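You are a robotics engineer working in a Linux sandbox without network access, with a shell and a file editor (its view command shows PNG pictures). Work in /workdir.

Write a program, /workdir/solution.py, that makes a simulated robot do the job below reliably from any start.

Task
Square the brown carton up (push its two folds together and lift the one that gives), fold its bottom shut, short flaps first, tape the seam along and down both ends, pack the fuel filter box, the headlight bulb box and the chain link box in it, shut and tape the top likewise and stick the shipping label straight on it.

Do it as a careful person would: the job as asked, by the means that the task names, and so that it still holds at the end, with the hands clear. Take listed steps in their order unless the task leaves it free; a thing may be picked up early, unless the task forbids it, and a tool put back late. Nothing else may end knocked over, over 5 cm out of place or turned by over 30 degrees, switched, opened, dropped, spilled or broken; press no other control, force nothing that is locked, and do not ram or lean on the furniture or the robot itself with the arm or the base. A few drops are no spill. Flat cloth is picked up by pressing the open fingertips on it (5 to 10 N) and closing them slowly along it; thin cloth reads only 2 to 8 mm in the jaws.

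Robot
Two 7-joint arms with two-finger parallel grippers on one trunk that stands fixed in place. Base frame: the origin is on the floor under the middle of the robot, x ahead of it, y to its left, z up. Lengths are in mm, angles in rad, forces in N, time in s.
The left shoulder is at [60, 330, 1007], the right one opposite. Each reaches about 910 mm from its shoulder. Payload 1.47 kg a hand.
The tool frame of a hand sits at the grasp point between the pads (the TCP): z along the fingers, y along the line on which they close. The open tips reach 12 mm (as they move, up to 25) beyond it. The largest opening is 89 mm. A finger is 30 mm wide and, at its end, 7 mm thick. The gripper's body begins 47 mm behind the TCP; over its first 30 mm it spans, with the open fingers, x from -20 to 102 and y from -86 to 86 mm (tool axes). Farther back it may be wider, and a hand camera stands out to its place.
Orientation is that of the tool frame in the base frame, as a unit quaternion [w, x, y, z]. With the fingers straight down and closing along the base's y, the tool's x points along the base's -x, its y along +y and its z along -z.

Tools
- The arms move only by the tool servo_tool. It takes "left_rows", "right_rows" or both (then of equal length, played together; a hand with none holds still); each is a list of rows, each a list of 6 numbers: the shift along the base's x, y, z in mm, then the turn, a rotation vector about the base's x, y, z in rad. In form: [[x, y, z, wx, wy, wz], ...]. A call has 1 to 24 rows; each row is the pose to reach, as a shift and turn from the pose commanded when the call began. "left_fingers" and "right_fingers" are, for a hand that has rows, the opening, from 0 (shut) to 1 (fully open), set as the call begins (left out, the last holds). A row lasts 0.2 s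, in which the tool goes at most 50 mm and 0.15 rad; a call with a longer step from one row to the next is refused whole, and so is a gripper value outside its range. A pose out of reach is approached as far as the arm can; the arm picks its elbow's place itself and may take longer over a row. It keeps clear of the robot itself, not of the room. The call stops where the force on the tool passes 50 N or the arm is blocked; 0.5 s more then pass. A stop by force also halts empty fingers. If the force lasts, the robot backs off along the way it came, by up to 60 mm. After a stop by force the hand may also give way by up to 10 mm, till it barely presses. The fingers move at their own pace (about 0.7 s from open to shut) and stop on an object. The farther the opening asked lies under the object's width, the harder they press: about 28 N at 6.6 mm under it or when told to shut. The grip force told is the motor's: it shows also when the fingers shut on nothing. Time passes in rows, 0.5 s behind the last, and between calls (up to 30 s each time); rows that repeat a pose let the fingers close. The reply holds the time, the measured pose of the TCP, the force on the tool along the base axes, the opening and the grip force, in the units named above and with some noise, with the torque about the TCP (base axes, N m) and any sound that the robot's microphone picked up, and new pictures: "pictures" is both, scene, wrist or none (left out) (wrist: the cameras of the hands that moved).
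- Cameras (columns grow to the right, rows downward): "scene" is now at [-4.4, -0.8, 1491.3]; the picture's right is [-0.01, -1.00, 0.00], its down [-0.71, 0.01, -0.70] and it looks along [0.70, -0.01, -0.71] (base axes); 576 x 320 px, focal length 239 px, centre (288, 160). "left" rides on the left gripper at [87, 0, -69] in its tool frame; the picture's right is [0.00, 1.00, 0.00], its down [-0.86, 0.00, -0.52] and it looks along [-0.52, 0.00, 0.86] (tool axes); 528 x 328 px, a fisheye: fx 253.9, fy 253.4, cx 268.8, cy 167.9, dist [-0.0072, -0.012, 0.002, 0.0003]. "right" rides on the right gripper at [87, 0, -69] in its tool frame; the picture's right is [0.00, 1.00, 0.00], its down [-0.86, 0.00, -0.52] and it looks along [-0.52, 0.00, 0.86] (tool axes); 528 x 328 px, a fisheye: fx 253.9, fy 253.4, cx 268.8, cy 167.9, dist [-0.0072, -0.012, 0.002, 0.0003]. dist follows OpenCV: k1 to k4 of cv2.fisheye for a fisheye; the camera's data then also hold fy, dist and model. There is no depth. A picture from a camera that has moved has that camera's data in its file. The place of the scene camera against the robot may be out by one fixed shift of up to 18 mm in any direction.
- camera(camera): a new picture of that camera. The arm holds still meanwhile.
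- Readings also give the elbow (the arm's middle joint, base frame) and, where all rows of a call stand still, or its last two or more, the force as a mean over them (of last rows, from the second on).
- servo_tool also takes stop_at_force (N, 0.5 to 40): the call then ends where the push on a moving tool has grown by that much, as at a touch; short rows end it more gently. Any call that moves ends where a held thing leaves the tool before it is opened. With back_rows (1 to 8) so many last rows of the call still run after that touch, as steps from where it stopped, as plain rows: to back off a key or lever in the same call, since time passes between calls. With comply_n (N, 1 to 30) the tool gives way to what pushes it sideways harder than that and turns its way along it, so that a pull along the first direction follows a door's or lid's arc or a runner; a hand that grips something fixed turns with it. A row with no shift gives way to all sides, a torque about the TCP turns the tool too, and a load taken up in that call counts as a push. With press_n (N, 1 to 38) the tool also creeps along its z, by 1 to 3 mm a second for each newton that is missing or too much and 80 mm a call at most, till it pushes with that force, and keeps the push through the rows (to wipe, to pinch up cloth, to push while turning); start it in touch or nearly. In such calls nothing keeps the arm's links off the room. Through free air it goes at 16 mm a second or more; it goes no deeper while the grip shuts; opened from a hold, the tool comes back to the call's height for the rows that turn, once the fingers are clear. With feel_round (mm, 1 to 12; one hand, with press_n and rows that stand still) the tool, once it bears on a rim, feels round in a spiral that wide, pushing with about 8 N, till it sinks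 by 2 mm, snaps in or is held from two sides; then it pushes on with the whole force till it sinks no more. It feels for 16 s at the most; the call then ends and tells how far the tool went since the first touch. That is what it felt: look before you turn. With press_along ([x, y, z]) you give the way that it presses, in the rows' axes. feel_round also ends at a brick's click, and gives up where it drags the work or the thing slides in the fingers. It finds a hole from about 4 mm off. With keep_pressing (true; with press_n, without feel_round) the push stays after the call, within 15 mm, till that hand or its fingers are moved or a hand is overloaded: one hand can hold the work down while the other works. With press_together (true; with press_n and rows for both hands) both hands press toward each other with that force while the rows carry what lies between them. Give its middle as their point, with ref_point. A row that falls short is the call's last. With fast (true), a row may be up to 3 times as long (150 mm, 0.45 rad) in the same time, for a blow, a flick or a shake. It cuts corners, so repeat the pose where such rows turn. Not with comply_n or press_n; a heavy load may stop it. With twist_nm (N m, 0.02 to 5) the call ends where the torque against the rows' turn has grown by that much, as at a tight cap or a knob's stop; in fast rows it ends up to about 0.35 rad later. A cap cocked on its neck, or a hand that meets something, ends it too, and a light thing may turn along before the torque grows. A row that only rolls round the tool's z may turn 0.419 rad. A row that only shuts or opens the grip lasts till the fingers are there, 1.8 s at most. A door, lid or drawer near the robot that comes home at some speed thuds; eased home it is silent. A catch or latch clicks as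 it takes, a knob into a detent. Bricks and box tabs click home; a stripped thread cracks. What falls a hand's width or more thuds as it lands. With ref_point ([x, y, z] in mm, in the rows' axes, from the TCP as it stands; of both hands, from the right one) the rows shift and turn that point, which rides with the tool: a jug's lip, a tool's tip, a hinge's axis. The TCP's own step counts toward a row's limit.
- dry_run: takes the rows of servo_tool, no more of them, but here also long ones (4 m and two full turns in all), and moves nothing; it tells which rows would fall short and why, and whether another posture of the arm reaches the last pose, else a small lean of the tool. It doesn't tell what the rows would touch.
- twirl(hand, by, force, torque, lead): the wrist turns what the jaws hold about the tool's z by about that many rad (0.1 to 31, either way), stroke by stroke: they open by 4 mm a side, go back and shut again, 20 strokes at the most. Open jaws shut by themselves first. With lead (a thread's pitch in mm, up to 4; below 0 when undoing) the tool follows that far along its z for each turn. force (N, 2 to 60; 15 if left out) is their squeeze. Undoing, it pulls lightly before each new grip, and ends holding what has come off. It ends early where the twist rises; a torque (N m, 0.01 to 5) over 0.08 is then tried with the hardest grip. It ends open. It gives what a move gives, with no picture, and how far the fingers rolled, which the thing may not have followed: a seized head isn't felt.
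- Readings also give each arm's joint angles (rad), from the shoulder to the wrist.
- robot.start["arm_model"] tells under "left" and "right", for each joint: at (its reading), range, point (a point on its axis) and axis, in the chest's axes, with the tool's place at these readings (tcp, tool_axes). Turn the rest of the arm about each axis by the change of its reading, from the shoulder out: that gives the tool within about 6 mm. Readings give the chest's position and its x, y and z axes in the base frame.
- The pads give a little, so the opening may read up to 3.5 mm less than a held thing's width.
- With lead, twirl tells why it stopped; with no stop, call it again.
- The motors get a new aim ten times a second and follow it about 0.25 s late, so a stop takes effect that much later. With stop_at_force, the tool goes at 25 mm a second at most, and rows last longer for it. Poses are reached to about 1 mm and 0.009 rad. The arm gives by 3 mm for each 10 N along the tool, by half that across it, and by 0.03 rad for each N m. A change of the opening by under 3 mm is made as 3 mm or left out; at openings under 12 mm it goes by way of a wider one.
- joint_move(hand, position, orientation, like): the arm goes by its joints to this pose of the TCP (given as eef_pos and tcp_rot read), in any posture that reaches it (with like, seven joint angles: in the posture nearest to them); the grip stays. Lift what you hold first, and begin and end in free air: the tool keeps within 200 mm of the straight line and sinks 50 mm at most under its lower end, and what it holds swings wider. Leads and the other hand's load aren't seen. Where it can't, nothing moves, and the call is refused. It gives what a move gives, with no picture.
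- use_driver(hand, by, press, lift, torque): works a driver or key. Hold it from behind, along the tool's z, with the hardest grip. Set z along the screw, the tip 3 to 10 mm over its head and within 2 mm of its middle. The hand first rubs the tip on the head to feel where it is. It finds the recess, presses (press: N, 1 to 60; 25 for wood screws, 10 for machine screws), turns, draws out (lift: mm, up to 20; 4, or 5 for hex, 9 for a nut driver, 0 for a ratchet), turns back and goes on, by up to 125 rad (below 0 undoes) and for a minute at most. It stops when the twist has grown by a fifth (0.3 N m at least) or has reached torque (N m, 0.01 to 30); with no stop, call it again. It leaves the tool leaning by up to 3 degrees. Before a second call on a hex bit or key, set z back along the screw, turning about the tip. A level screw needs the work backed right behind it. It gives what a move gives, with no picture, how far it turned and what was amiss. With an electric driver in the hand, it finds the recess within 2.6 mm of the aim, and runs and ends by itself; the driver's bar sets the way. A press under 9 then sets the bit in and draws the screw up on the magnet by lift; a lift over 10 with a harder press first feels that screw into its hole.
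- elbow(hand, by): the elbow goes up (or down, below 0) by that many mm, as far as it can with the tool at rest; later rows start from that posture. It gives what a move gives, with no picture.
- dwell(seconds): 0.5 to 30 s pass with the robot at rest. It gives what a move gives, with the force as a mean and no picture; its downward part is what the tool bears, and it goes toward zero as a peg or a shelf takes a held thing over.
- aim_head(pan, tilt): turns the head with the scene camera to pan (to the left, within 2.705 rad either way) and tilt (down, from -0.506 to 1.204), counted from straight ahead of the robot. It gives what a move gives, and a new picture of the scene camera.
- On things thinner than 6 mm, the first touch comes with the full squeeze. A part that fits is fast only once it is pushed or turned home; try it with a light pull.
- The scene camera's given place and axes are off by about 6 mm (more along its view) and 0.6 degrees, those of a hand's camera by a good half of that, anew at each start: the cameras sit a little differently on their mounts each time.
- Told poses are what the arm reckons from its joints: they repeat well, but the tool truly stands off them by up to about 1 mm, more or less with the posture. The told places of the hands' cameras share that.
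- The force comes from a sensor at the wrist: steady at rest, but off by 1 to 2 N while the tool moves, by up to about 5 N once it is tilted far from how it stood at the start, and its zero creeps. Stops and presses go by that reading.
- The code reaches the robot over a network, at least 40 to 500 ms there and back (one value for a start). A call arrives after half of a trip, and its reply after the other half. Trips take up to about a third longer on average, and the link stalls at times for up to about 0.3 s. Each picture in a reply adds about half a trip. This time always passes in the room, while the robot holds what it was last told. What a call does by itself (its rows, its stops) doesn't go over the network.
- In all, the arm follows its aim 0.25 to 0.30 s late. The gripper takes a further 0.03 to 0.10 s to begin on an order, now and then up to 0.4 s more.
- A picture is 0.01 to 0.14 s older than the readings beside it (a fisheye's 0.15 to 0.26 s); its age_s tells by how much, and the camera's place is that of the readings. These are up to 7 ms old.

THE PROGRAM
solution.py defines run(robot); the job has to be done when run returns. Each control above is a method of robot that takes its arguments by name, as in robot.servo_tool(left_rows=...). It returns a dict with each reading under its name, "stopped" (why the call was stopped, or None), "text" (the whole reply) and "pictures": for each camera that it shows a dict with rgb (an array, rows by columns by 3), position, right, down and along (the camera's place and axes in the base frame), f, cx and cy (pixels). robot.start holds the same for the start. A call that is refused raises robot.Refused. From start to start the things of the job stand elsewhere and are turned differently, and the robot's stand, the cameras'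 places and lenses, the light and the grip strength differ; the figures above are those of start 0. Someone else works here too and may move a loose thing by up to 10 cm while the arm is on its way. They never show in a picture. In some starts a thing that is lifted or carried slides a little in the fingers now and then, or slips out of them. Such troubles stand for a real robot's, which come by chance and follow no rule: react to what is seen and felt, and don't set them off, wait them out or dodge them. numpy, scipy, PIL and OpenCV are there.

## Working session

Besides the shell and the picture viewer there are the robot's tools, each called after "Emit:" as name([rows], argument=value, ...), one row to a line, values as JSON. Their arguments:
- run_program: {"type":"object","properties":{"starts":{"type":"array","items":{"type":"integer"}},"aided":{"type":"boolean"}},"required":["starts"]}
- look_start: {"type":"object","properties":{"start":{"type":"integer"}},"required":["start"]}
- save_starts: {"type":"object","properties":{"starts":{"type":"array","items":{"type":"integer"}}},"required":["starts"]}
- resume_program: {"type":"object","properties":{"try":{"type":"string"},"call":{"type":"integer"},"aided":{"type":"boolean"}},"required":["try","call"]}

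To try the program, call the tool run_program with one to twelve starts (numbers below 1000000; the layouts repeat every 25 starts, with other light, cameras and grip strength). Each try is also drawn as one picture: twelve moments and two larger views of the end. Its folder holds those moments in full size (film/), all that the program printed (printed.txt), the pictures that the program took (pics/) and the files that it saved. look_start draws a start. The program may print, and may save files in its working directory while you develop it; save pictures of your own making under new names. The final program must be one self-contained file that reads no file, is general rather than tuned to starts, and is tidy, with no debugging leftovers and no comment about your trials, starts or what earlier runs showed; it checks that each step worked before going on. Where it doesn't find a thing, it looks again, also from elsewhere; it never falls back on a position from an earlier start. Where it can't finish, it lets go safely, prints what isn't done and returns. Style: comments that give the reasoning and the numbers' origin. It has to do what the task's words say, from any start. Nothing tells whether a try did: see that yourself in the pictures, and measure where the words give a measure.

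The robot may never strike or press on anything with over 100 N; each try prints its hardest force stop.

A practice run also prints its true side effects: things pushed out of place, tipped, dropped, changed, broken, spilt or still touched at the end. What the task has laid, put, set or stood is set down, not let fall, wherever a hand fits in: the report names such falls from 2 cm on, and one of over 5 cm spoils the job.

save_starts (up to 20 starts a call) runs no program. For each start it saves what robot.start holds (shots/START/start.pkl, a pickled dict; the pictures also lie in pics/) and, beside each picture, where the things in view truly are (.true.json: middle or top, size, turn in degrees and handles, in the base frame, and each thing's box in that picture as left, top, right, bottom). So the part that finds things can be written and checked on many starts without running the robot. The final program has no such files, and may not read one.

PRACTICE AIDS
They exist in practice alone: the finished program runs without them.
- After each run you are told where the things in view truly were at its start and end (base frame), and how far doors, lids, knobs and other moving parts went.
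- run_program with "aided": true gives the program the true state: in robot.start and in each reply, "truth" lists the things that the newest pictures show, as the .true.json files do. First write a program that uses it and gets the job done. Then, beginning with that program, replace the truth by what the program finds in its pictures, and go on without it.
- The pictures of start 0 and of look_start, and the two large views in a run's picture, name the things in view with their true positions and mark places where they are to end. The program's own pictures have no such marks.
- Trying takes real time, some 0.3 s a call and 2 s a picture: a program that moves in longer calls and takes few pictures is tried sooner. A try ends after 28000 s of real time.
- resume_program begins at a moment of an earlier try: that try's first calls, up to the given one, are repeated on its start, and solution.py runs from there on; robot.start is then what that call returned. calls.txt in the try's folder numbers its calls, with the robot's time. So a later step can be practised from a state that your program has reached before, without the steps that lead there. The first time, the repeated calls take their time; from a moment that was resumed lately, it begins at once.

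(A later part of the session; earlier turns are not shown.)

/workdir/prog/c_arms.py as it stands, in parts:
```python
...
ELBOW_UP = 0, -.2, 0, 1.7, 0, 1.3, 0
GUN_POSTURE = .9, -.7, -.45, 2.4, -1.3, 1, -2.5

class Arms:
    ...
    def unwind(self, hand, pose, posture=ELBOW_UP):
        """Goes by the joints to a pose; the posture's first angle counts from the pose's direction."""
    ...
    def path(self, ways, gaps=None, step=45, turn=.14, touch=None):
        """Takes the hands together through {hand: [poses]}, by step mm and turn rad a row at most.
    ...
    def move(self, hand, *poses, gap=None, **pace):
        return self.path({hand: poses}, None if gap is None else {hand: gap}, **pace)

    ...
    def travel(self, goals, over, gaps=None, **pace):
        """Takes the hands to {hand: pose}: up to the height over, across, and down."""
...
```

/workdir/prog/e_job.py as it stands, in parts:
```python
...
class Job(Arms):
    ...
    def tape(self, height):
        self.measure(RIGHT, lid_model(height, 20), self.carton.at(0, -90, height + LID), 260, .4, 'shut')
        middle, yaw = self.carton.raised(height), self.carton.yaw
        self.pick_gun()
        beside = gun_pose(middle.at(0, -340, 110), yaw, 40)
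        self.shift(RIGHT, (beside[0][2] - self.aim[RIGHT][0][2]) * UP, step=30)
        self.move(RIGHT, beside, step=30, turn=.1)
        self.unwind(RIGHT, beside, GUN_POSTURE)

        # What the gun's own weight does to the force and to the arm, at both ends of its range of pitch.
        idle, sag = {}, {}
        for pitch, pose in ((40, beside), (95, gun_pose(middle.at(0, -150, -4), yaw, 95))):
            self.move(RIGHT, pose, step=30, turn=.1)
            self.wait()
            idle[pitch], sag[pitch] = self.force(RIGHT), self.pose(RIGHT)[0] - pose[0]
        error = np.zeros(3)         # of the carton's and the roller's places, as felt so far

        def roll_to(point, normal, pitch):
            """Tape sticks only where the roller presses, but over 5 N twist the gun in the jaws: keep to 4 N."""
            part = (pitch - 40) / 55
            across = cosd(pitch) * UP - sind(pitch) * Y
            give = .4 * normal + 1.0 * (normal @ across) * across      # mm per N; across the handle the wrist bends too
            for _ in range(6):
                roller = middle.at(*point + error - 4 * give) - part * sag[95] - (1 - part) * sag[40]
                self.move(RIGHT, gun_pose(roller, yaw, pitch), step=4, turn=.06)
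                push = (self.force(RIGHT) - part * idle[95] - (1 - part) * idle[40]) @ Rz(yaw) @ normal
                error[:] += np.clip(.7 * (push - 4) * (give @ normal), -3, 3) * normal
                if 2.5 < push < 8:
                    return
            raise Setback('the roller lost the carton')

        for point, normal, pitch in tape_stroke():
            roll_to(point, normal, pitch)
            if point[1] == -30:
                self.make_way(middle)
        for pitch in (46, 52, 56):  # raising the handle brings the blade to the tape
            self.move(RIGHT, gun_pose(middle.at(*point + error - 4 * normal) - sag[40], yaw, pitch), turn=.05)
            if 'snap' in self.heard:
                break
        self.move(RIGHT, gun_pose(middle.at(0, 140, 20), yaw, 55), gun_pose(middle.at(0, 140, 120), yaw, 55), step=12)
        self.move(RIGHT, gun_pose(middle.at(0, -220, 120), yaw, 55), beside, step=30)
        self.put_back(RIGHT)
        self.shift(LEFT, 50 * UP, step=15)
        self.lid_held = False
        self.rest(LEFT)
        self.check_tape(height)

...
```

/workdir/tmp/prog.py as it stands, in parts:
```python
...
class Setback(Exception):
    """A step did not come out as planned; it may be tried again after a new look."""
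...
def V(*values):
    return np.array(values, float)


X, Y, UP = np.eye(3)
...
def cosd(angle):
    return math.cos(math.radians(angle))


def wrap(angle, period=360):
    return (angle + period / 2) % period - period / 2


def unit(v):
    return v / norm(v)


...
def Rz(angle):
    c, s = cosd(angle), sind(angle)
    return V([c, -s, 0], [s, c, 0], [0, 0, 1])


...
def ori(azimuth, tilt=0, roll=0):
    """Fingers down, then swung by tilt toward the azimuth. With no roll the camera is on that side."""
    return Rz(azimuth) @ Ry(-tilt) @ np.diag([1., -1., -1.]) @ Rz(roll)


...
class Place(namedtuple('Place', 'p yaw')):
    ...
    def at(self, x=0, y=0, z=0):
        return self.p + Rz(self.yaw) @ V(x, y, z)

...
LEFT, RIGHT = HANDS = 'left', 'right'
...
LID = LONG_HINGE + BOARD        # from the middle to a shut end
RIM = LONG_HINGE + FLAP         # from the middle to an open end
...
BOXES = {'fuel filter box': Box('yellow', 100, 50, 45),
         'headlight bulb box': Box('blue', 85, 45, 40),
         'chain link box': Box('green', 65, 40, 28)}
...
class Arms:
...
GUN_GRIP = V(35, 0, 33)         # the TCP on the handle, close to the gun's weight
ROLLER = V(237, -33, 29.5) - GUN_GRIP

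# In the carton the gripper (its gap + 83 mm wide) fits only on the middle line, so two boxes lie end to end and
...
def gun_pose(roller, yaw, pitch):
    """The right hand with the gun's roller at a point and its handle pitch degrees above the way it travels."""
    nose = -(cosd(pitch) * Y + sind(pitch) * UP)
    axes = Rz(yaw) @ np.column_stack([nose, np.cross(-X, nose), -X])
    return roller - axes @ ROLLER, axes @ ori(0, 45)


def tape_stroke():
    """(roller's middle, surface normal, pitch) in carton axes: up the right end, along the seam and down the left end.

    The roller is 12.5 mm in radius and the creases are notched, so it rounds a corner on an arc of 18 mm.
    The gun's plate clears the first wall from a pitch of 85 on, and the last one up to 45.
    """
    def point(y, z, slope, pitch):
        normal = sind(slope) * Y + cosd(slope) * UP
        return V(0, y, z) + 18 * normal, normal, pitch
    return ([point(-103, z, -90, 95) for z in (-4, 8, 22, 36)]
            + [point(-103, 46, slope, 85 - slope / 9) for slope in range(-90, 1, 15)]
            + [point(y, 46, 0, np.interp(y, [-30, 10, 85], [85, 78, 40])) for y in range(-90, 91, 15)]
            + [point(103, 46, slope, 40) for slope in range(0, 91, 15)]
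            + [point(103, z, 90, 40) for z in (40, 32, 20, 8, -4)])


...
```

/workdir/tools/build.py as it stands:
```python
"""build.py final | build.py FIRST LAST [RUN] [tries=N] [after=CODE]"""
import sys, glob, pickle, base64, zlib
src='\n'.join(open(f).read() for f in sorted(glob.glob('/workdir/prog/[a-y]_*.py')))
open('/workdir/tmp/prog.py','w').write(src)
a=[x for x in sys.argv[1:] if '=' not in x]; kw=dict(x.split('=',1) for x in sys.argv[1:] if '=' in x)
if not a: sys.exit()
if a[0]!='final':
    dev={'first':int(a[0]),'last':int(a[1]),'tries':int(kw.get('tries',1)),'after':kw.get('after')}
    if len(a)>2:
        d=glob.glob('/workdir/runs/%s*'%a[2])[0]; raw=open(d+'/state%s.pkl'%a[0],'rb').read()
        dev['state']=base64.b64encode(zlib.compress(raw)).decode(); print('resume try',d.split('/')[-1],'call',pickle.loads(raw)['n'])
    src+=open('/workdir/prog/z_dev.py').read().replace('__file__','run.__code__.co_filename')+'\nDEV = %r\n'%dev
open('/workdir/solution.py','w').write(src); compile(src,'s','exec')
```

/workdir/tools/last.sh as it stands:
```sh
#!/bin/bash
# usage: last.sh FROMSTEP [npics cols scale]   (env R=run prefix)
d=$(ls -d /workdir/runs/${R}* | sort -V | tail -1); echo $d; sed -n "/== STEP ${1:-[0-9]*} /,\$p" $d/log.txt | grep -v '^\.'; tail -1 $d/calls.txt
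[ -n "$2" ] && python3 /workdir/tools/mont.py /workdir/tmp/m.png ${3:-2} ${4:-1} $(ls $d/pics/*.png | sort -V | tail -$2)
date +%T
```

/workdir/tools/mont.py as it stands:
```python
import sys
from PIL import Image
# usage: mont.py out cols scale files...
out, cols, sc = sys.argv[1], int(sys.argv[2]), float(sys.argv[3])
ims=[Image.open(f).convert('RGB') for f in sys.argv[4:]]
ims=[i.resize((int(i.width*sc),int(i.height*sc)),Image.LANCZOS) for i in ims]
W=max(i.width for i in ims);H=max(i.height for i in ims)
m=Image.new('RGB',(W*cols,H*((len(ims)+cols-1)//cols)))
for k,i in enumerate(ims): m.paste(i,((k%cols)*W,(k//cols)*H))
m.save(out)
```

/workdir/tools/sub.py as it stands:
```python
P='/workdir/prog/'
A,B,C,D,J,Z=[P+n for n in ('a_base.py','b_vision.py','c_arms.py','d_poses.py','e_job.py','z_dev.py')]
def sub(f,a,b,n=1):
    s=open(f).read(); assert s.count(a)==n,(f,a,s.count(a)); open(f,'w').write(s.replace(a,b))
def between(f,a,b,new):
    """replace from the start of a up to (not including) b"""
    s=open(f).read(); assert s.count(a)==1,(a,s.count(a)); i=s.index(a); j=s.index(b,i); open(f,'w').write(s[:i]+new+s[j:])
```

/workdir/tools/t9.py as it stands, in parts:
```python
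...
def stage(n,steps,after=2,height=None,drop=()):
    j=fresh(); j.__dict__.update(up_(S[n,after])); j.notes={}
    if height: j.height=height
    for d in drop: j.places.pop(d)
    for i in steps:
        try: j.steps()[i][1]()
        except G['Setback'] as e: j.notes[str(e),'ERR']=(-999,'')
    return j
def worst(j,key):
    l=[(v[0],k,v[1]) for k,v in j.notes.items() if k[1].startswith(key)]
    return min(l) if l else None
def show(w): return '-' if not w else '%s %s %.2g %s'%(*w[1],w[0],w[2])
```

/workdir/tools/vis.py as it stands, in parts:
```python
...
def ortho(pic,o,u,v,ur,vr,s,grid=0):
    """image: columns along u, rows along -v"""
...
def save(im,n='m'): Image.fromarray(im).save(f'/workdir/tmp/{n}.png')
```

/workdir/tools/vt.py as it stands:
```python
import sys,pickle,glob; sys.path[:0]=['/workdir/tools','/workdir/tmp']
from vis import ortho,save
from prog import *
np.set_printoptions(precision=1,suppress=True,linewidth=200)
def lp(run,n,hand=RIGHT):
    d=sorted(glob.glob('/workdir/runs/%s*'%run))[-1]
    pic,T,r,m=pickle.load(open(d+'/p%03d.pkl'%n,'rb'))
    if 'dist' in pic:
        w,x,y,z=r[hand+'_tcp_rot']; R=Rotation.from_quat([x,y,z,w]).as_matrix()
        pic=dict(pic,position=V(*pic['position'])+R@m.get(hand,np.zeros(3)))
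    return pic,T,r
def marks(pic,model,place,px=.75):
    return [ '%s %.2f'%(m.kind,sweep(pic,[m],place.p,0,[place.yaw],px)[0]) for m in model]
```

Emit:
resume_program(try="043_start2", call=86, aided=true)

```text
start 2: the program ran to its end; ended at 282 s after 50 calls; force stops 0; side effects: lot carton front bottom is still touched; lot gun is still touched; picture: runs/045_start2/film.png
truly, at the start (base frame, mm): brown carton middle [550.0, -185.0, 802.0], turned -90.0 degrees; fuel filter box middle [477.0, 179.0, 822.0], turned -147.0 degrees; brown carton inside top [508.0, -185.0, 878.0], turned -90.0 degrees; headlight bulb box middle [433.0, 63.0, 820.0], turned -59.0 degrees; chain link box middle [627.0, 164.0, 814.0], turned -51.0 degrees; shipping label middle [622.0, 40.0, 875.0], turned -90.0 degrees; brown carton left bottom flap middle [468.0, -155.0, 808.0], turned to 0.0 degrees (shut 90.0, open 0.0); brown carton front bottom flap middle [464.0, -185.0, 802.0], turned to 0.0 degrees (shut 90.0, open 0.0); brown carton back bottom flap middle [464.0, -335.0, 811.0], turned to 0.0 degrees (shut 90.0, open 0.0); brown carton left wall middle [550.0, -155.0, 808.0], turned to 2.0 degrees (shut 90.0, open 0.0); brown carton back wall middle [550.0, -335.0, 811.0], turned to 178.0 degrees (shut 90.0, open 0.0); brown carton left top flap middle [632.0, -155.0, 808.0], turned to 0.0 degrees (shut 90.0, open 0.0); label stand middle [640.0, 40.0, 837.0], turned -90.0 degrees; brown carton front top flap middle [636.0, -185.0, 802.0], turned to 0.0 degrees (shut 90.0, open 0.0); brown carton back top flap middle [636.0, -335.0, 811.0], turned to 0.0 degrees (shut 90.0, open 0.0)
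truly, at the end (base frame, mm): brown carton middle [426.0, -177.0, 924.0], turned -91.0 degrees; brown carton inside top [502.0, -178.0, 966.0], turned -91.0 degrees; headlight bulb box middle [433.0, 63.0, 820.0], turned -59.0 degrees; chain link box middle [627.0, 164.0, 814.0], turned -51.0 degrees; shipping label middle [622.0, 40.0, 875.0], turned -90.0 degrees; brown carton front bottom flap middle [464.0, -177.0, 972.0], turned to 90.3 degrees (shut 90.0, open 0.0); red tape gun middle [504.0, -137.0, 1135.0], turned -90.0 degrees; brown carton left bottom flap middle [502.0, -112.0, 968.0], turned to 90.0 degrees (shut 90.0, open 0.0); brown carton right bottom flap middle [502.0, -250.0, 968.0], turned to 90.0 degrees (shut 90.0, open 0.0); brown carton back bottom flap middle [541.0, -184.0, 972.0], turned to 90.2 degrees (shut 90.0, open 0.0); brown carton left wall middle [504.0, -74.0, 924.0], turned to 87.7 degrees (shut 90.0, open 0.0); brown carton right wall middle [500.0, -288.0, 924.0], turned to 87.7 degrees (shut 90.0, open 0.0); brown carton front top flap middle [425.0, -177.0, 838.0], turned to -0.3 degrees (shut 90.0, open 0.0); brown carton back wall middle [579.0, -185.0, 924.0], turned to 92.3 degrees (shut 90.0, open 0.0); brown carton left top flap middle [504.0, -74.0, 841.0], turned to 0.0 degrees (shut 90.0, open 0.0); brown carton right top flap middle [500.0, -288.0, 841.0], turned to -0.0 degrees (shut 90.0, open 0.0)
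truly, parts that move: brown carton left bottom flap turns from 90 (shut) to 0 (open) degrees: 0 at the start, 0 to 90 on the way, 90 at the end; brown carton front bottom flap turns from 90 (shut) to 0 (open) degrees: 0 at the start, 0 to 90.3 on the way, 90.3 at the end; brown carton back bottom flap turns from 90 (shut) to 0 (open) degrees: 0 at the start, 0 to 90.3 on the way, 90.2 at the end; brown carton left wall turns from 90 (shut) to 0 (open) degrees: 2 at the start, 2 to 87.8 on the way, 87.7 at the end; brown carton back wall turns from 90 (shut) to 0 (open) degrees: 178 at the start, 92.2 to 178 on the way, 92.3 at the end; brown carton left top flap turns from 90 (shut) to 0 (open) degrees: 0 at the start, 0 to 0 on the way, 0 at the end; brown carton front top flap turns from 90 (shut) to 0 (open) degrees: 0 at the start, -1.2 to 0.6 on the way, -0.3 at the end; brown carton back top flap turns from 90 (shut) to 0 (open) degrees: 0 at the start, 0 to 2.1 on the way, 2 at the end
SETBACK tape the bottom a pose is out of reach
```

```bash
cd /workdir && tools/last.sh 4 | sed 's/l\[F[^]]*\]//; s/[bflr]bf90 //g' | tail -n +9
```

```text
 97 tape:1095    R[503,-601,1189|F -1.2,0.2,-3.1|g22]   
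 98 tape:1096    R[495,-409,1189|F -1.6,0.0,-2.2|g22]   
 99 tape:1096    R[494,-386,1189|F -1.2,0.2,-3.1|g22]   
 102 tape:1102    R[494,-386,1189|F -1.3,0.3,-3.0|g22]   
 104 tape:1102    R[494,-380,1118|F -1.1,-0.3,-2.9|g22]   
 106 roll_to:1114    R[495,-346,1119|F -1.1,-3.4,-2.8|g22]   
 107 roll_to:1114    R[495,-345,1131|F -1.3,-3.2,-3.6|g22]   
 108 roll_to:1114    R[495,-345,1144|F -1.5,-4.4,-3.0|g22] btf2 lw88 C 427,-177,924 y-91 t90 heard rip 
 109 roll_to:1114    R[495,-345,1159|F -1.5,-3.8,-3.8|g22] btf2 lw88 C 427,-176,924 y-91 t90 heard rip 
 110 roll_to:1114    R[495,-345,1170|F -1.4,-4.3,-2.2|g22] btf2 lw88 C 427,-177,924 y-91 t90  
 111 roll_to:1114    R[495,-338,1176|F -0.9,-3.0,-0.1|g22]  heard rip 
 112 roll_to:1114    R[495,-330,1179|F -1.1,-3.1,-1.6|g22]   
 113 roll_to:1114    R[495,-321,1185|F -1.4,-2.9,0.2|g22]   
 114 roll_to:1114    R[496,-312,1186|F -1.2,-0.4,-1.3|g22]   
 115 roll_to:1114    R[496,-311,1186|F -1.1,-0.6,-0.6|g22]   
 116 roll_to:1114    R[495,-312,1186|F -1.1,-0.8,2.1|g22]   
 117 roll_to:1114    R[496,-302,1187|F -1.2,-0.3,-0.4|g22]   
 118 roll_to:1114    R[496,-293,1188|F -1.2,-0.2,-2.0|g22]   
 119 roll_to:1114    R[496,-293,1188|F -1.0,-0.2,-0.5|g22]   
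 120 roll_to:1114    R[496,-293,1188|F -1.0,-0.4,0.1|g22]   
 121 roll_to:1114    R[496,-280,1188|F -0.9,-1.1,3.6|g22]  heard rip 
 122 roll_to:1114    R[497,-265,1188|F -0.8,-0.3,1.2|g22]   
 123 roll_to:1114    R[498,-249,1188|F -1.3,-0.4,0.9|g22]  heard rip 
 124 roll_to:1114    R[498,-234,1188|F -0.8,-0.7,0.5|g22]  heard rip 
 125 roll_to:1114    R[498,-220,1188|F -1.1,-0.7,0.6|g22]   
 126 make_way:1085   L[500,-94,1022|F 0.0,0.1,0.0|g48] lw88 C 424,-177,924 y-91 t90 heard rip 
 127 make_way:1086   L[425,-174,1012|F -0.1,0.3,0.1|g0]   
 128 bear:525   L[425,-174,993|F -0.6,1.4,6.7|g0] lw88 C 425,-177,924 y-91 t90  
 129 bear:530   L[425,-174,993|F -1.5,2.4,11.1|g0]   
 130 bear:530   L[425,-174,992|F -1.0,2.6,14.2|g0]   
 131 roll_to:1114    R[498,-194,1188|F -1.5,-0.8,3.9|g22]  heard rip 
 132 roll_to:1114    R[499,-170,1188|F -1.2,0.0,1.0|g22]  heard rip 
 133 roll_to:1114    R[500,-140,1188|F -1.0,-0.4,0.2|g22] lw88 C 426,-177,924 y-91 t90 heard rip 
 134 roll_to:1114    R[500,-98,1183|F -1.1,-0.7,3.0|g22] !q -1.0,-1.1,1.0,2.0,0.6,1.0,3.0   
 135 roll_to:1114    R[500,-97,1183|F -0.6,-0.7,3.7|g22] !q -1.0,-1.1,1.0,2.0,0.6,1.0,3.0 !short 41 q -1.0,-1.1,1.0,2.0,0.6,1.0,3.0   
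!! SETBACK tape the bottom a pose is out of reach
 136 dev:0      
135 282.3 s camera
03:17:07
```

```bash
cd /workdir && python3 - <<'E'
import sys; sys.path[:0]=['/workdir/tools']
from sub import *
between(J,"        beside = gun_pose(","        # What the gun's own weight","""        # Half a turn of the wrist points the gun down. Midway the elbow is set so that the wrist has the range for it.
        midway = middle.at(0, -240, 270), ori(0, 45, -90)
        beside = gun_pose(middle.at(0, -320, 110), yaw, 40)
        self.travel({RIGHT: midway}, midway[0][2], step=30, turn=.1)
        self.unwind(RIGHT, midway, GUN_POSTURE)

""")
sub(J,"yaw, 55), beside, step=30)","yaw, 55), beside, midway, step=30, turn=.1)")
sub(C,"GUN_POSTURE = .9, -.7, -.45, 2.4, -1.3, 1, -2.5","GUN_POSTURE = 1, -.8, -.8, 2.2, -.7, .9, -1")
E
python3 tools/build.py; cd tools; python3 - <<'E'
from t9 import *
for n in (0,2,4,5,7,18,19,21,22):
      for st,h in (((3,4),2*RIM),((9,10),LID+RIM)):
        j=stage(n,st,height=h,drop=BOXES)
        j.notes={k:v for k,v in j.notes.items() if not k[0].startswith(('fold','hold_lid'))}
        q=np.array([t[0][RIGHT] for t in j.robot.trace])
        print(n,q.min(0),q.max(0),show(worst(j,'ERR')),show(worst(j,'rJ')),show(worst(j,'rlink')),show(worst(j,'llink')),show(worst(j,'lJ')))
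E
```

```text
0 [-0.5 -1.2 -2.   1.1 -1.5  0.4 -2.6] [1.5 0.6 0.4 2.4 1.3 1.6 0.4] - - - - -
0 [-0.5 -1.2 -2.   1.3 -1.6  0.4 -2.5] [1.5 0.6 0.5 2.5 1.3 1.4 0.4] - - - - -
2 [-0.3 -1.1 -2.   1.2 -1.4  0.1 -2.7] [1.3 0.5 0.4 2.5 1.6 1.6 0.3] - - - - -
2 [-0.3 -1.1 -2.   1.5 -1.5  0.1 -2.5] [1.3 0.5 0.4 2.6 1.6 1.5 0.4] - - - - -
4 [-0.3 -1.1 -2.3  1.2 -1.4 -0.4 -2.7] [1.7 0.5 0.4 2.6 2.  1.6 0.3] - - - - -
4 [-0.3 -1.1 -2.4  1.5 -1.5 -0.4 -2.5] [1.7 0.5 0.4 2.6 2.  1.5 0.4] - - - - -
5 [-0.4 -1.2 -2.5  1.4 -1.5 -0.3 -2.7] [1.8 0.4 0.3 2.4 1.9 1.7 0.3] - - - - -
5 [-0.4 -1.1 -2.5  1.6 -1.6 -0.3 -2.5] [1.8 0.4 0.4 2.6 1.9 1.5 0.3] - - - - -
7 [-0.6 -1.2 -2.   1.1 -1.5  0.3 -2.6] [1.5 0.6 0.4 2.4 1.3 1.6 0.4] - - - - -
7 [-0.6 -1.2 -2.   1.3 -1.6  0.3 -2.5] [1.4 0.6 0.5 2.5 1.3 1.4 0.4] - - - - -
18 [-0.4 -1.1 -2.5  1.2 -1.4 -0.5 -2.7] [1.9 0.5 0.4 2.6 2.2 1.6 0.3] - - - - -
18 [-0.4 -1.1 -2.5  1.5 -1.5 -0.5 -2.5] [1.9 0.5 0.4 2.6 2.2 1.5 0.4] - - - - -
19 [-0.3 -1.4 -2.   1.6 -1.4  0.1 -2.8] [1.2 0.4 0.3 2.6 1.6 1.7 0.1] - tape:1103 rJ7 0.23  - - -
19 [-0.3 -1.4 -2.   1.8 -1.5  0.1 -2.7] [1.2 0.5 0.4 2.7 1.6 1.6 0.2] - - - - -
21 [-0.3 -1.2 -1.9  1.3 -1.4  0.2 -2.7] [1.3 0.4 0.4 2.5 1.5 1.7 0.3] - - - - -
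21 [-0.3 -1.2 -1.9  1.5 -1.5  0.2 -2.5] [1.3 0.5 0.5 2.7 1.5 1.6 0.4] - - - - -
22 [-0.3 -1.3 -2.   1.5 -1.4  0.1 -2.8] [1.2 0.4 0.3 2.5 1.6 1.7 0.2] - tape:1103 rJ7 0.27  - - -
22 [-0.3 -1.3 -2.   1.7 -1.5  0.1 -2.6] [1.2 0.4 0.4 2.7 1.6 1.6 0.2] - - - - -
```

```bash
cd /workdir && python3 - <<'E'
import sys; sys.path[:0]=['/workdir/tools']
from sub import *
sub(J,"beside, midway, step=30, turn=.1)\n","beside, midway, step=30, turn=.1)\n        self.unwind(RIGHT, midway)\n")
E
python3 tools/build.py 4 5 043; cd tools; python3 - <<'E'
from t9 import *
for n in (2,18,19):
      for st,h in (((3,4),2*RIM),):
        j=stage(n,st,height=h,drop=BOXES)
        q=np.array([t[0][RIGHT] for t in j.robot.trace])
        print(n,q.min(0),q.max(0),show(worst(j,'ERR')),show(worst(j,'rJ')),show(worst(j,'rlink')),show(worst(j,'llink')),show(worst(j,'lJ')))
E
```

```text
resume try 043_start2 call 86
2 [-0.3 -1.1 -1.1  1.2 -1.4  0.6 -2.7] [1.3 0.5 0.4 2.5 1.7 1.6 0.3] - - - - -
18 [-0.4 -1.1 -1.8  1.2 -1.4 -0.6 -2.7] [1.5 0.5 0.4 2.6 2.2 1.6 0.3] - - - - -
19 [-0.3 -1.4 -0.9  1.6 -1.4  0.7 -2.8] [1.1 0.5 0.3 2.6 1.7 1.7 0.1] - tape:1103 rJ7 0.23  - - -
```

Emit:
resume_program(try="043_start2", call=86, aided=true)

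```text
start 2: the program ran to its end; ended at 308 s after 64 calls; force stops 0; side effects: lot carton front bottom is still touched; lot gun is still touched; picture: runs/046_start2/film.png
truly, at the start (base frame, mm): brown carton middle [550.0, -185.0, 802.0], turned -90.0 degrees; fuel filter box middle [477.0, 179.0, 822.0], turned -147.0 degrees; brown carton inside top [508.0, -185.0, 878.0], turned -90.0 degrees; headlight bulb box middle [433.0, 63.0, 820.0], turned -59.0 degrees; chain link box middle [627.0, 164.0, 814.0], turned -51.0 degrees; shipping label middle [622.0, 40.0, 875.0], turned -90.0 degrees; brown carton left bottom flap middle [468.0, -155.0, 808.0], turned to 0.0 degrees (shut 90.0, open 0.0); brown carton front bottom flap middle [464.0, -185.0, 802.0], turned to 0.0 degrees (shut 90.0, open 0.0); brown carton back bottom flap middle [464.0, -335.0, 811.0], turned to 0.0 degrees (shut 90.0, open 0.0); brown carton left wall middle [550.0, -155.0, 808.0], turned to 2.0 degrees (shut 90.0, open 0.0); brown carton back wall middle [550.0, -335.0, 811.0], turned to 178.0 degrees (shut 90.0, open 0.0); brown carton left top flap middle [632.0, -155.0, 808.0], turned to 0.0 degrees (shut 90.0, open 0.0); label stand middle [640.0, 40.0, 837.0], turned -90.0 degrees; brown carton front top flap middle [636.0, -185.0, 802.0], turned to 0.0 degrees (shut 90.0, open 0.0); brown carton back top flap middle [636.0, -335.0, 811.0], turned to 0.0 degrees (shut 90.0, open 0.0)
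truly, at the end (base frame, mm): brown carton middle [426.0, -177.0, 924.0], turned -91.0 degrees; fuel filter box middle [477.0, 179.0, 822.0], turned -147.0 degrees; brown carton inside top [503.0, -178.0, 966.0], turned -91.0 degrees; headlight bulb box middle [433.0, 63.0, 820.0], turned -59.0 degrees; chain link box middle [627.0, 164.0, 814.0], turned -51.0 degrees; shipping label middle [622.0, 40.0, 875.0], turned -90.0 degrees; brown carton front bottom flap middle [464.0, -178.0, 972.0], turned to 90.2 degrees (shut 90.0, open 0.0); red tape gun middle [508.0, 11.0, 1100.0], turned -91.0 degrees; brown carton left bottom flap middle [502.0, -112.0, 968.0], turned to 89.9 degrees (shut 90.0, open 0.0); brown carton right bottom flap middle [503.0, -250.0, 968.0], turned to 89.9 degrees (shut 90.0, open 0.0); brown carton back bottom flap middle [541.0, -185.0, 972.0], turned to 90.1 degrees (shut 90.0, open 0.0); brown carton left wall middle [505.0, -74.0, 924.0], turned to 87.7 degrees (shut 90.0, open 0.0); brown carton right wall middle [501.0, -288.0, 924.0], turned to 87.7 degrees (shut 90.0, open 0.0); brown carton front top flap middle [426.0, -177.0, 838.0], turned to -0.4 degrees (shut 90.0, open 0.0); brown carton back wall middle [579.0, -185.0, 924.0], turned to 92.3 degrees (shut 90.0, open 0.0); brown carton left top flap middle [505.0, -74.0, 842.0], turned to 0.0 degrees (shut 90.0, open 0.0)
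truly, parts that move: brown carton left bottom flap turns from 90 (shut) to 0 (open) degrees: 0 at the start, 0 to 90 on the way, 89.9 at the end; brown carton front bottom flap turns from 90 (shut) to 0 (open) degrees: 0 at the start, 0 to 90.3 on the way, 90.2 at the end; brown carton back bottom flap turns from 90 (shut) to 0 (open) degrees: 0 at the start, 0 to 90.3 on the way, 90.1 at the end; brown carton left wall turns from 90 (shut) to 0 (open) degrees: 2 at the start, 2 to 87.8 on the way, 87.7 at the end; brown carton back wall turns from 90 (shut) to 0 (open) degrees: 178 at the start, 92.2 to 178 on the way, 92.3 at the end; brown carton left top flap turns from 90 (shut) to 0 (open) degrees: 0 at the start, 0 to 0 on the way, 0 at the end; brown carton front top flap turns from 90 (shut) to 0 (open) degrees: 0 at the start, -1.2 to 0.7 on the way, -0.4 at the end; brown carton back top flap turns from 90 (shut) to 0 (open) degrees: 0 at the start, 0 to 2.1 on the way, 1.3 at the end
SETBACK tape the bottom the roller lost the carton
```

```bash
cd /workdir && tools/last.sh 4 | sed 's/l\[F[^]]*\]//; s/[bflr]bf90 //g' | tail -n +38
```

```text
 132 roll_to:1115    R[501,-59,1177|F -0.8,-0.5,2.0|g22]  heard rip 
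 133 roll_to:1115    R[502,-19,1166|F -0.4,-0.4,2.4|g22]  heard rip 
 134 roll_to:1115    R[502,19,1151|F -1.1,-0.1,1.6|g22]  heard rip 
 135 roll_to:1115    R[504,48,1141|F -1.4,-0.1,1.4|g22]  heard rip 
 136 roll_to:1115    R[504,62,1140|F -1.1,1.8,-0.6|g22]   
 137 roll_to:1115    R[503,62,1140|F -0.9,3.3,1.3|g22]   
 138 roll_to:1115    R[505,64,1138|F -1.0,0.5,-2.2|g22]   
 139 roll_to:1115    R[504,65,1137|F -1.0,0.5,-2.4|g22]   
 140 roll_to:1115    R[504,65,1136|F -0.7,2.8,0.1|g22]   
 141 roll_to:1115    R[504,67,1134|F -1.0,1.0,-1.8|g22]   
 142 roll_to:1115    R[504,67,1134|F -0.8,2.1,-0.9|g22]   
 143 roll_to:1115    R[504,67,1134|F -0.6,2.6,-0.4|g22]   
 144 roll_to:1115    R[505,69,1130|F -1.1,1.3,-2.1|g22]   
 145 roll_to:1115    R[504,69,1130|F -0.8,1.9,-1.8|g22]   
 146 roll_to:1115    R[504,69,1130|F -1.0,2.1,-1.6|g22]   
 147 roll_to:1115    R[504,69,1129|F -0.7,2.2,-1.8|g22]   
 148 roll_to:1115    R[504,67,1128|F -0.9,2.6,-2.3|g22]   
 149 roll_to:1115    R[504,67,1129|F -1.0,2.5,-2.5|g22]   
!! SETBACK tape the bottom the roller lost the carton
 150 dev:0    C 426,-177,924 y-91 t90  
150 307.9 s camera
03:23:53
```

```bash
cd /workdir && cat > tools/roll.py <<'E'
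import sys; sys.path[:0]=['/workdir/tools']
from vt import *
d=sorted(glob.glob('/workdir/runs/%s*'%sys.argv[1]))[-1]; C=None; idle=[]
lo,hi=(map(int,sys.argv[2:4]) if len(sys.argv)>3 else (0,9999))
for n,ch,r,T in pickle.load(open(d+'/recs.pkl','rb')):
    if 'brown carton' in T and 'back wall' in T:
        c=(V(*T['brown carton']['centre'])+T['back wall']['centre'])/2; yaw=wrap(T['brown carton']['yaw']+90,180)
    w,x,y,z=r['right_tcp_rot']; R=Rotation.from_quat([x,y,z,w]).as_matrix(); Gm=R@ori(0,45).T
    if ch[0].startswith('wait') and ch[1].startswith('tape'): idle.append(V(*r['right_force']))
    if ch[0].startswith(('roll_to','tape','cut')) and len(idle)>1 and lo<=n<=hi:
        pitch=math.degrees(math.atan2(-Gm[2,0],-Gm[1,0])); part=(pitch-40)/55
        F=V(*r['right_force'])-part*idle[-1]-(1-part)*idle[-2]
        print(n,(V(*r['right_eef_pos'])+Gm@ROLLER-c)@Rz(yaw),'p%.0f'%pitch,'F',F[1:],'%.1f@%.0f'%(norm(F[1:]),math.degrees(math.atan2(F[1],F[2]))),'M %.2f'%r['right_ft_torque'][0],r['text'].count('heard') and r['text'].split('heard:')[1].split('\n')[0] or '')
E
python3 tools/roll.py 046; grep -v "^\." runs/026_start2/log.txt | cut -c1-130 | head -24
```

```text
105 [  -1.8 -119.7   -5.1] p94 F [-4.3 -0.3] 4.3@-94 M -0.76 
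106 [  -2.  -119.3    6.6] p94 F [-4.  -0.3] 4.0@-94 M -0.71  rip
107 [  -2.  -119.6   21.1] p94 F [-3.7  0.2] 3.7@-87 M -0.71  rip
108 [  -2.2 -120.    34.6] p94 F [-3.4 -0.2] 3.4@-93 M -0.66 
109 [  -2.2 -119.8   44.6] p94 F [-4.  -0.2] 4.0@-93 M -0.70  rip
110 [  -1.8 -117.9   50. ] p92 F [-3.6  1.4] 3.8@-69 M -0.53 
111 [  -1.1 -114.5   54. ] p91 F [-3.1  1.2] 3.3@-69 M -0.36  rip
112 [  -1.4 -112.4   57.4] p89 F [-3.   2.5] 3.9@-51 M -0.50 
113 [  -0.8 -105.7   61.2] p88 F [-1.4  3.9] 4.1@-20 M 0.02 
114 [  -1.5 -101.7   61.2] p87 F [-0.2  2. ] 2.1@-7 M 0.15 
115 [  -1.  -101.3   61.2] p87 F [-0.3  2.4] 2.5@-8 M 0.18 
116 [  -1.1 -101.3   61.2] p87 F [-0.2  2.9] 3.0@-5 M 0.19 
117 [ -1.2 -99.3  61.3] p85 F [-0.7  4.1] 4.2@-9 M 0.09 
118 [ -1.8 -86.   61.5] p85 F [-0.7  7. ] 7.1@-6 M 0.08 
119 [ -1.7 -70.9  61.5] p85 F [-0.3  4. ] 4.0@-4 M 0.11  rip
120 [ -1.5 -55.8  61.4] p85 F [-0.7  4. ] 4.1@-10 M 0.14  rip
121 [ -1.6 -41.2  61.4] p85 F [-0.2  4.1] 4.1@-3 M 0.08  rip
122 [ -1.6 -25.7  61.4] p85 F [-0.4  3.5] 3.5@-6 M 0.14 
128 [-0.3 -9.4 61.5] p83 F [0.2 3.4] 3.4@3 M 0.21  rip
129 [-0.2  5.3 61.6] p80 F [-0.4  3.3] 3.3@-6 M 0.12 
130 [-0.4 19.9 61.5] p75 F [-0.7  6.7] 6.7@-6 M -0.07  rip
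131 [-1.2 34.6 61.4] p68 F [-0.8  4.6] 4.7@-10 M 0.02  rip
132 [-0.6 50.3 61.6] p60 F [-0.7  4.9] 5.0@-8 M -0.10  rip
133 [-1.  65.1 61.7] p52 F [-0.8  5.3] 5.3@-8 M -0.22  rip
134 [-0.7 80.2 61.5] p45 F [-0.6  4.4] 4.5@-8 M -0.22  rip
135 [-0.6 95.5 61.3] p40 F [-0.7  4.2] 4.3@-9 M -0.12  rip
136 [ -0.6 112.9  58.6] p41 F [1.2 2.2] 2.5@29 M 0.39 
137 [ -0.7 112.9  58.6] p41 F [2.7 4.1] 4.9@34 M 0.37 
138 [  0.4 114.7  56.3] p41 F [-0.1  0.6] 0.6@-7 M 0.48 
139 [  0.3 115.2  54.9] p41 F [-0.1  0.4] 0.4@-11 M 0.45 
140 [  0.3 115.7  54.3] p41 F [2.2 2.9] 3.7@37 M 0.45 
141 [ -0.7 117.5  52.4] p41 F [0.4 1. ] 1.1@23 M 0.48 
142 [ -0.1 117.8  52. ] p41 F [1.5 1.9] 2.4@39 M 0.51 
143 [  0.  117.7  52. ] p41 F [2.  2.4] 3.1@40 M 0.50 
144 [  0.1 119.8  48.4] p41 F [0.7 0.7] 1.0@46 M 0.59 
145 [  0.2 120.1  47.7] p41 F [1.3 1. ] 1.7@53 M 0.61 
146 [  0.2 120.   47.4] p41 F [1.5 1.2] 1.9@52 M 0.63 
147 [ -0.1 120.   46.8] p41 F [1.6 1. ] 1.9@58 M 0.70 
148 [ -0.2 119.3  45.6] p42 F [2.  0.5] 2.1@76 M 0.76 
149 [ -0.2 119.2  45.7] p42 F [1.9 0.3] 2.0@81 M 0.76 
5 cmd 10.0 63.0 78 roller [ 0.2  9.8 64.2] F [ 0.4 -0.4  6.5] M 0.03 rip, rip [419.0, -187.0, 924.0]
6 cmd 50.0 63.6 60 roller [-0.9 49.9 64.5] F [0.2 0.3 4.7] M -0.04 rip, rip [419.0, -187.0, 924.0]
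7 cmd 85.0 63.7 40 roller [-0.8 85.  64.2] F [-0.3 -0.1  2.6] M 0.17 rip, rip [419.0, -187.0, 924.0]
8 cmd 104.0 62.1 40 roller [ -0.6 102.5  64.1] F [-0.6 -0.4  3.7] M -0.09 None [419.0, -187.0, 924.0]
9 cmd 108.5 61.4 40 roller [ -0.8 106.6  63.9] F [-0.5 -0.2  4.5] M -0.24 rip [419.0, -187.0, 924.0]
10 cmd 111.1 61.3 40 roller [ -0.5 113.5  61.3] F [-0.7  2.3  3.3] M 0.35 None [419.0, -187.0, 924.0]
11 cmd 113.5 60.2 40 roller [ -1.  116.1  58.8] F [-0.4  1.5  0.7] M 0.53 None [419.0, -187.0, 924.0]
12 cmd 114.7 57.7 40 roller [ -0.2 117.1  55.6] F [-0.4  0.5 -0.4] M 0.52 None [419.0, -187.0, 924.0]
13 cmd 114.4 54.9 40 roller [ -0.5 116.9  55.7] F [-0.1  3.2  2.5] M 0.55 None [419.0, -187.0, 924.0]
14 cmd 115.0 53.3 40 roller [ -0.4 116.8  55.6] F [0.  3.7 4.3] M 0.37 None [419.0, -187.0, 924.0]
15 cmd 115.6 51.5 40 roller [ -0.3 116.7  55.6] F [0.1 3.8 5.4] M 0.29 None [419.0, -187.0, 924.0]
16 cmd 115.5 46.0 40 roller [ -0.8 120.   44.5] F [-0.3  3.   0.1] M 0.98 rip [419.0, -187.0, 924.0]
17 cmd 114.7 40.0 40 roller [ -0.9 119.8  38. ] F [-0.2  4.   0.2] M 1.00 None [419.0, -187.0, 924.0]
18 cmd 114.7 32.0 40 roller [ -0.4 120.1  29.8] F [-0.3  4.   0.2] M 1.00 rip [419.0, -187.0, 924.0]
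19 cmd 114.7 22.0 40 roller [ -0.9 120.   20.4] F [0.2 4.2 0.3] M 1.00 None [419.0, -187.0, 924.0]
20 cmd 114.9 12.0 40 roller [ -0.7 120.   10.9] F [-0.2  3.6  0.1] M 0.99 rip [419.0, -187.0, 924.0]
21 cmd 114.6 2.0 40 roller [ -0.8 119.8   0.8] F [0.1 4.  0.3] M 0.98 None [419.0, -187.0, 924.0]
22 cmd 114.6 -8.0 40 roller [ -0.8 119.7  -9.7] F [-0.4  3.5  0.7] M 1.09 None [419.0, -187.0, 924.0]
23 cmd 114.2 -18.0 40 roller [ -0.5 120.1 -19.4] F [-0.5  3.8  0.2] M 1.00 None [419.0, -187.0, 924.0]
24 cmd 114.0 -28.0 40 roller [ -0.4 120.3 -29.7] F [-0.3  3.6  0.2] M 1.03 None [419.0, -187.0, 924.0]
25 cmd 113.7 -38.0 40 roller [ -1.2 119.7 -39.7] F [-0.5  4.7  0.7] M 1.15 None [419.0, -187.0, 924.0]
26 cmd 140.0 -10.0 40 roller [  0.2 139.7 -10.2] F [-0.4  0.   0. ] M 0.45 None [419.0, -187.0, 924.0]
27 cmd 180.0 20.0 50 roller [ -0.  179.6  20.4] F [-0.3  0.  -0.2] M 0.38 None [419.0, -187.0, 924.0]
28 cmd 200.0 60.0 60 roller [ -0.7 199.8  59.8] F [-0.2  0.2 -0.1] M 0.32 snap [419.0, -187.0, 924.0]
```

```bash
cd /workdir && python3 - <<'E'
import sys; sys.path[:0]=['/workdir/tools']
from sub import *
between(J,'            across = cosd(pitch) * UP',"        for point, normal, pitch in tape_stroke","""            give = part * GIVE[95] + (1 - part) * GIVE[40]
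            for _ in range(8):
                roller = middle.at(*point + error - 4 * give @ normal) - part * sag[95] - (1 - part) * sag[40]
                self.move(RIGHT, gun_pose(roller, yaw, pitch), step=4, turn=.06)
                force = (self.force(RIGHT) - part * idle[95] - (1 - part) * idle[40]) @ Rz(yaw) * (Y + UP)
                felt = unit(force + normal)
                error[:] += np.clip(.8 * (force @ felt - 4) * (felt @ give @ felt), -3, 3) * felt
                if 2.5 < force @ felt < 8:
                    return
            raise Setback('the roller lost the carton')

""")
sub(D,"ROLLER = V(237, -33, 29.5) - GUN_GRIP\n","""ROLLER = V(236, -33, 29.5) - GUN_GRIP
# How far the roller gives way (mm per N, carton axes) at the gun's highest and lowest pitch.
GIVE = {95: V([0, 0, 0], [0, 1.4, 0], [0, 0, .35]), 40: V([0, 0, 0], [0, 1.3, -.47], [0, -.47, .55])}
""")
s=open(D).read().replace("point(-103,","point(-102,").replace("point(103,","point(102,"); open(D,'w').write(s)
sub(J,"middle.at(*point + error - 4 * normal) - sag[40]","middle.at(*point + error - 5 * normal) - sag[40]")
E
python3 tools/build.py 4 5 043
```

```text
resume try 043_start2 call 86
```

Emit:
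resume_program(try="043_start2", call=86, aided=true)

```text
start 2: the program ran to its end; ended at 398 s after 94 calls; force stops 0; side effects: none; picture: runs/047_start2/film.png
truly, at the start (base frame, mm): brown carton middle [550.0, -185.0, 802.0], turned -90.0 degrees; fuel filter box middle [477.0, 179.0, 822.0], turned -147.0 degrees; brown carton inside top [508.0, -185.0, 878.0], turned -90.0 degrees; headlight bulb box middle [433.0, 63.0, 820.0], turned -59.0 degrees; chain link box middle [627.0, 164.0, 814.0], turned -51.0 degrees; shipping label middle [622.0, 40.0, 875.0], turned -90.0 degrees; brown carton left bottom flap middle [468.0, -155.0, 808.0], turned to 0.0 degrees (shut 90.0, open 0.0); brown carton front bottom flap middle [464.0, -185.0, 802.0], turned to 0.0 degrees (shut 90.0, open 0.0); brown carton back bottom flap middle [464.0, -335.0, 811.0], turned to 0.0 degrees (shut 90.0, open 0.0); brown carton left wall middle [550.0, -155.0, 808.0], turned to 2.0 degrees (shut 90.0, open 0.0); brown carton back wall middle [550.0, -335.0, 811.0], turned to 178.0 degrees (shut 90.0, open 0.0); brown carton left top flap middle [632.0, -155.0, 808.0], turned to 0.0 degrees (shut 90.0, open 0.0); label stand middle [640.0, 40.0, 837.0], turned -90.0 degrees; brown carton front top flap middle [636.0, -185.0, 802.0], turned to 0.0 degrees (shut 90.0, open 0.0); brown carton back top flap middle [636.0, -335.0, 811.0], turned to 0.0 degrees (shut 90.0, open 0.0)
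truly, at the end (base frame, mm): brown carton middle [582.0, -176.0, 850.0], turned -89.0 degrees; fuel filter box middle [477.0, 179.0, 822.0], turned -147.0 degrees; headlight bulb box middle [433.0, 63.0, 820.0], turned -59.0 degrees; chain link box middle [627.0, 164.0, 814.0], turned -51.0 degrees; shipping label middle [622.0, 40.0, 875.0], turned -90.0 degrees; brown carton right wall middle [506.0, -287.0, 850.0], turned to 87.7 degrees (shut 90.0, open 0.0); brown carton left wall middle [504.0, -73.0, 850.0], turned to 87.7 degrees (shut 90.0, open 0.0); brown carton right top flap middle [507.0, -287.0, 933.0], turned to -0.0 degrees (shut 90.0, open 0.0); brown carton left top flap middle [504.0, -73.0, 933.0], turned to 0.0 degrees (shut 90.0, open 0.0); brown carton right bottom flap middle [504.0, -249.0, 806.0], turned to 89.7 degrees (shut 90.0, open 0.0); brown carton left bottom flap middle [505.0, -111.0, 806.0], turned to 89.7 degrees (shut 90.0, open 0.0); label stand middle [640.0, 40.0, 837.0], turned -90.0 degrees; brown carton back wall middle [428.0, -184.0, 851.0], turned to 92.3 degrees (shut 90.0, open 0.0); brown carton back bottom flap middle [466.0, -183.0, 802.0], turned to 89.6 degrees (shut 90.0, open 0.0); brown carton front bottom flap middle [543.0, -177.0, 802.0], turned to 90.0 degrees (shut 90.0, open 0.0); brown carton back top flap middle [430.0, -184.0, 937.0], turned to 1.3 degrees (shut 90.0, open 0.0)
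truly, parts that move: brown carton left bottom flap turns from 90 (shut) to 0 (open) degrees: 0 at the start, 0 to 90 on the way, 89.7 at the end; brown carton front bottom flap turns from 90 (shut) to 0 (open) degrees: 0 at the start, 0 to 90.3 on the way, 90 at the end; brown carton back bottom flap turns from 90 (shut) to 0 (open) degrees: 0 at the start, 0 to 90.3 on the way, 89.6 at the end; brown carton left wall turns from 90 (shut) to 0 (open) degrees: 2 at the start, 2 to 87.8 on the way, 87.7 at the end; brown carton back wall turns from 90 (shut) to 0 (open) degrees: 178 at the start, 92.2 to 178 on the way, 92.3 at the end; brown carton left top flap turns from 90 (shut) to 0 (open) degrees: 0 at the start, 0 to 0 on the way, 0 at the end; brown carton front top flap turns from 90 (shut) to 0 (open) degrees: 0 at the start, -1.3 to 0.6 on the way, -0.4 at the end; brown carton back top flap turns from 90 (shut) to 0 (open) degrees: 0 at the start, 0 to 2.2 on the way, 1.3 at the end
```

```bash
cd /workdir && python3 tools/roll.py 047 132 999; tools/last.sh 4 1 1 2| sed 's/l\[F[^]]*\]//; s/[bflr]bf90 //g' | tail -n +38 | grep -v roll_to
```

```text
132 [-0.  79.  63.3] p45 F [-0.7  4.4] 4.5@-9 M -0.12  rip
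133 [ 0.6 93.9 63.5] p40 F [-0.4  3.1] 3.1@-7 M 0.04  rip
134 [  1.2 105.8  62.9] p40 F [-0.5  3.7] 3.7@-8 M -0.09 
135 [  0.9 109.8  62.7] p41 F [1.5 4.7] 4.9@18 M 0.14 
136 [  1.3 110.9  62. ] p40 F [0.6 4.8] 4.8@7 M 0.13 
137 [  1.1 116.8  57. ] p41 F [0.7 1.2] 1.4@31 M 0.63 
138 [  1.3 117.   56.7] p41 F [1.7 1.7] 2.4@45 M 0.62 
139 [  1.3 117.   56.5] p41 F [2.  1.7] 2.6@50 M 0.65 
140 [  1.4 117.3  55.7] p41 F [3.1 5.1] 6.0@31 M 0.37 
141 [  1.2 120.6  49. ] p42 F [3.  0.4] 3.0@82 M 0.91  rip
142 [  1.  120.6  43.8] p42 F [3.1 0.5] 3.2@81 M 1.01 
143 [  0.7 120.4  37.6] p42 F [3.4 1.1] 3.6@72 M 0.99 
144 [  1.4 120.7  28.8] p42 F [4.7 0.7] 4.8@81 M 1.10  rip
145 [  1.5 120.1  17.5] p42 F [3.8 0.4] 3.8@84 M 1.04 
146 [  1.5 120.5   5.3] p42 F [4.  0.2] 4.0@87 M 1.11  rip
147 [  1.9 120.9  -6.4] p42 F [4.1 0.6] 4.2@82 M 0.99 
148 [  2.8 121.3  -7.5] p48 F [3.6 0.1] 3.6@89 M 1.04  snap
149 [  1.  141.6 118.9] p55 F [-0.2  0.3] 0.4@-30 M 0.36 
150 [   9.3 -200.8   62.6] p83 F [0.2 0.1] 0.3@63 M 0.19 
151 [122.  -97.  189.9] p144 F [0.4 0.5] 0.6@42 M -0.18 
161 [ 212.5 -414.9  -13.9] p-179 F [-4.4  2.4] 5.0@-61 M 0.05 
 148 tape:1129    R[504,50,1088|F -0.6,4.1,-2.8|g22]  heard snap 
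 149 tape:1132    R[504,48,1227|F -0.8,0.2,-2.6|g22]   
 150 tape:1133    R[497,-387,1190|F -0.6,0.2,-3.0|g22]   
 151 tape:1133    R[497,-420,1194|F -1.2,-0.5,-3.1|g22]   
 154 put_back:1073    R[505,-602,932|F -1.1,-0.2,-2.8|g22]   
 155 put_back:1073    R[505,-601,873|F -1.1,0.1,-3.3|g22]   
 157 set_down:839    R[504,-602,843|F -1.1,-0.5,-2.9|g22]   
 158 set_down:839   R[505,-602,834|F -0.7,-0.8,-1.4|g22]   touch
 159 set_down:843 grip  R[504,-602,834|F -0.9,-0.6,1.2|g57]   
 160 put_back:1075   R[504,-602,913|F -1.1,-0.5,1.2|g57]   
 161 tape:1136   L[426,-174,1042|F -0.1,0.0,-0.1|g0] !short 10 q 1.5,0.3,-0.2,2.1,1.0,-0.7,-1.4   
 162 tape:1138 trav  L[451,259,1140|F -0.2,-0.2,-0.3|g0] !short 10 q 1.9,-0.6,-1.0,1.7,2.4,-1.4,-2.8 lw88 C 426,-177,924 y-91 t90  
 # match carton 0.51 502.9,-184.6 -1.2 moved 0.6,-5.3
== STEP 5 turn the carton over call 167 360s
 169 quarter_turn:979   L[494,-30,934|F -0.2,-0.3,-0.3|g0] R[489,-336,930|F -1.5,-0.9,1.3|g0]   
 170 quarter_turn:981   L[496,-55,934|F -0.4,7.5,0.7|g0] R[491,-312,931|F -1.9,-9.0,1.6|g0] !q 1.1,-1.1,-1.5,2.8,0.2,0.1,-1.1 lw88 C 428,-180,924 y-91 t90  
 171 quarter_turn:982   L[491,-49,1009|F 0.0,9.6,-0.7|g0] R[509,-307,1008|F 0.0,-10.3,0.1|g0] lw88 C 496,-176,1074 y-89 t174  
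 172 quarter_turn:982   L[490,-49,899|F -0.3,8.9,-0.8|g0] R[509,-307,899|F 0.2,-9.2,1.0|g0] lw88 C 496,-176,965 y-89 t174  
 173 quarter_turn:986   L[491,-49,889|F 0.0,8.6,1.2|g0] R[510,-307,888|F 1.3,-8.6,4.0|g0] lw88 C 505,-176,955 y-89 t180  
 174 quarter_turn:987   L[488,-25,889|F -0.1,-0.4,-0.1|g0] R[508,-332,886|F -0.2,-0.5,0.0|g0] lw88 C 502,-177,955 y-88 t180  
 175 quarter_turn:979   L[473,-25,887|F 0.1,-0.3,0.3|g0] R[474,-333,883|F -1.4,-0.8,1.3|g0] !q 1.1,-1.2,-1.7,2.8,0.0,0.2,-1.2   
 176 quarter_turn:981   L[476,-50,887|F -0.3,8.1,1.2|g0] R[476,-308,883|F -2.0,-9.1,0.7|g0] !q 1.1,-1.2,-1.7,2.8,0.0,0.1,-1.1 lw88 C 505,-177,955 y-89 t180  
 177 quarter_turn:982   L[489,-49,1024|F -0.2,9.3,-1.0|g0] R[504,-308,1023|F 0.0,-10.3,0.1|g0] lw88 C 583,-175,1009 y-90 t100  
 178 quarter_turn:982   L[490,-49,887|F 0.0,8.6,-0.9|g0] R[509,-307,886|F -0.1,-9.4,0.3|g0] lw88 C 583,-175,858 y-90 t90  
 179 quarter_turn:986   L[491,-48,878|F -0.1,10.7,2.8|g0] R[510,-307,877|F -0.1,-9.1,5.8|g0] lw88 C 583,-175,850 y-90 t90  
 180 quarter_turn:987   L[489,-25,877|F 0.1,-0.6,-0.3|g0] R[508,-332,875|F 0.1,-0.2,0.2|g0] lw88 C 582,-176,850 y-89 t90  
== END before 6 call 180
180 398.1 s servo_tool
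03:34:51
```

```bash
cd /workdir && ls runs/047_start2/*.pkl; python3 - <<'E'
import sys; sys.path[:0]=['/workdir/tools']
from vt import *
a,T,r=lp('047',89); b,T,r=lp('047',167)
o=[ortho(p,(502.5,-181,975.5),(0,-1,0),(1,0,0),(-132,132),(-90,90),2,25) for p in (a,b)]
save(np.vstack([np.hstack([a['rgb'],b['rgb']]),np.hstack(o)]))
E
```

```text
runs/047_start2/p089.pkl
runs/047_start2/p092.pkl
runs/047_start2/p167.pkl
runs/047_start2/recs.pkl
runs/047_start2/state4.pkl
runs/047_start2/state5.pkl
runs/047_start2/state6.pkl
```

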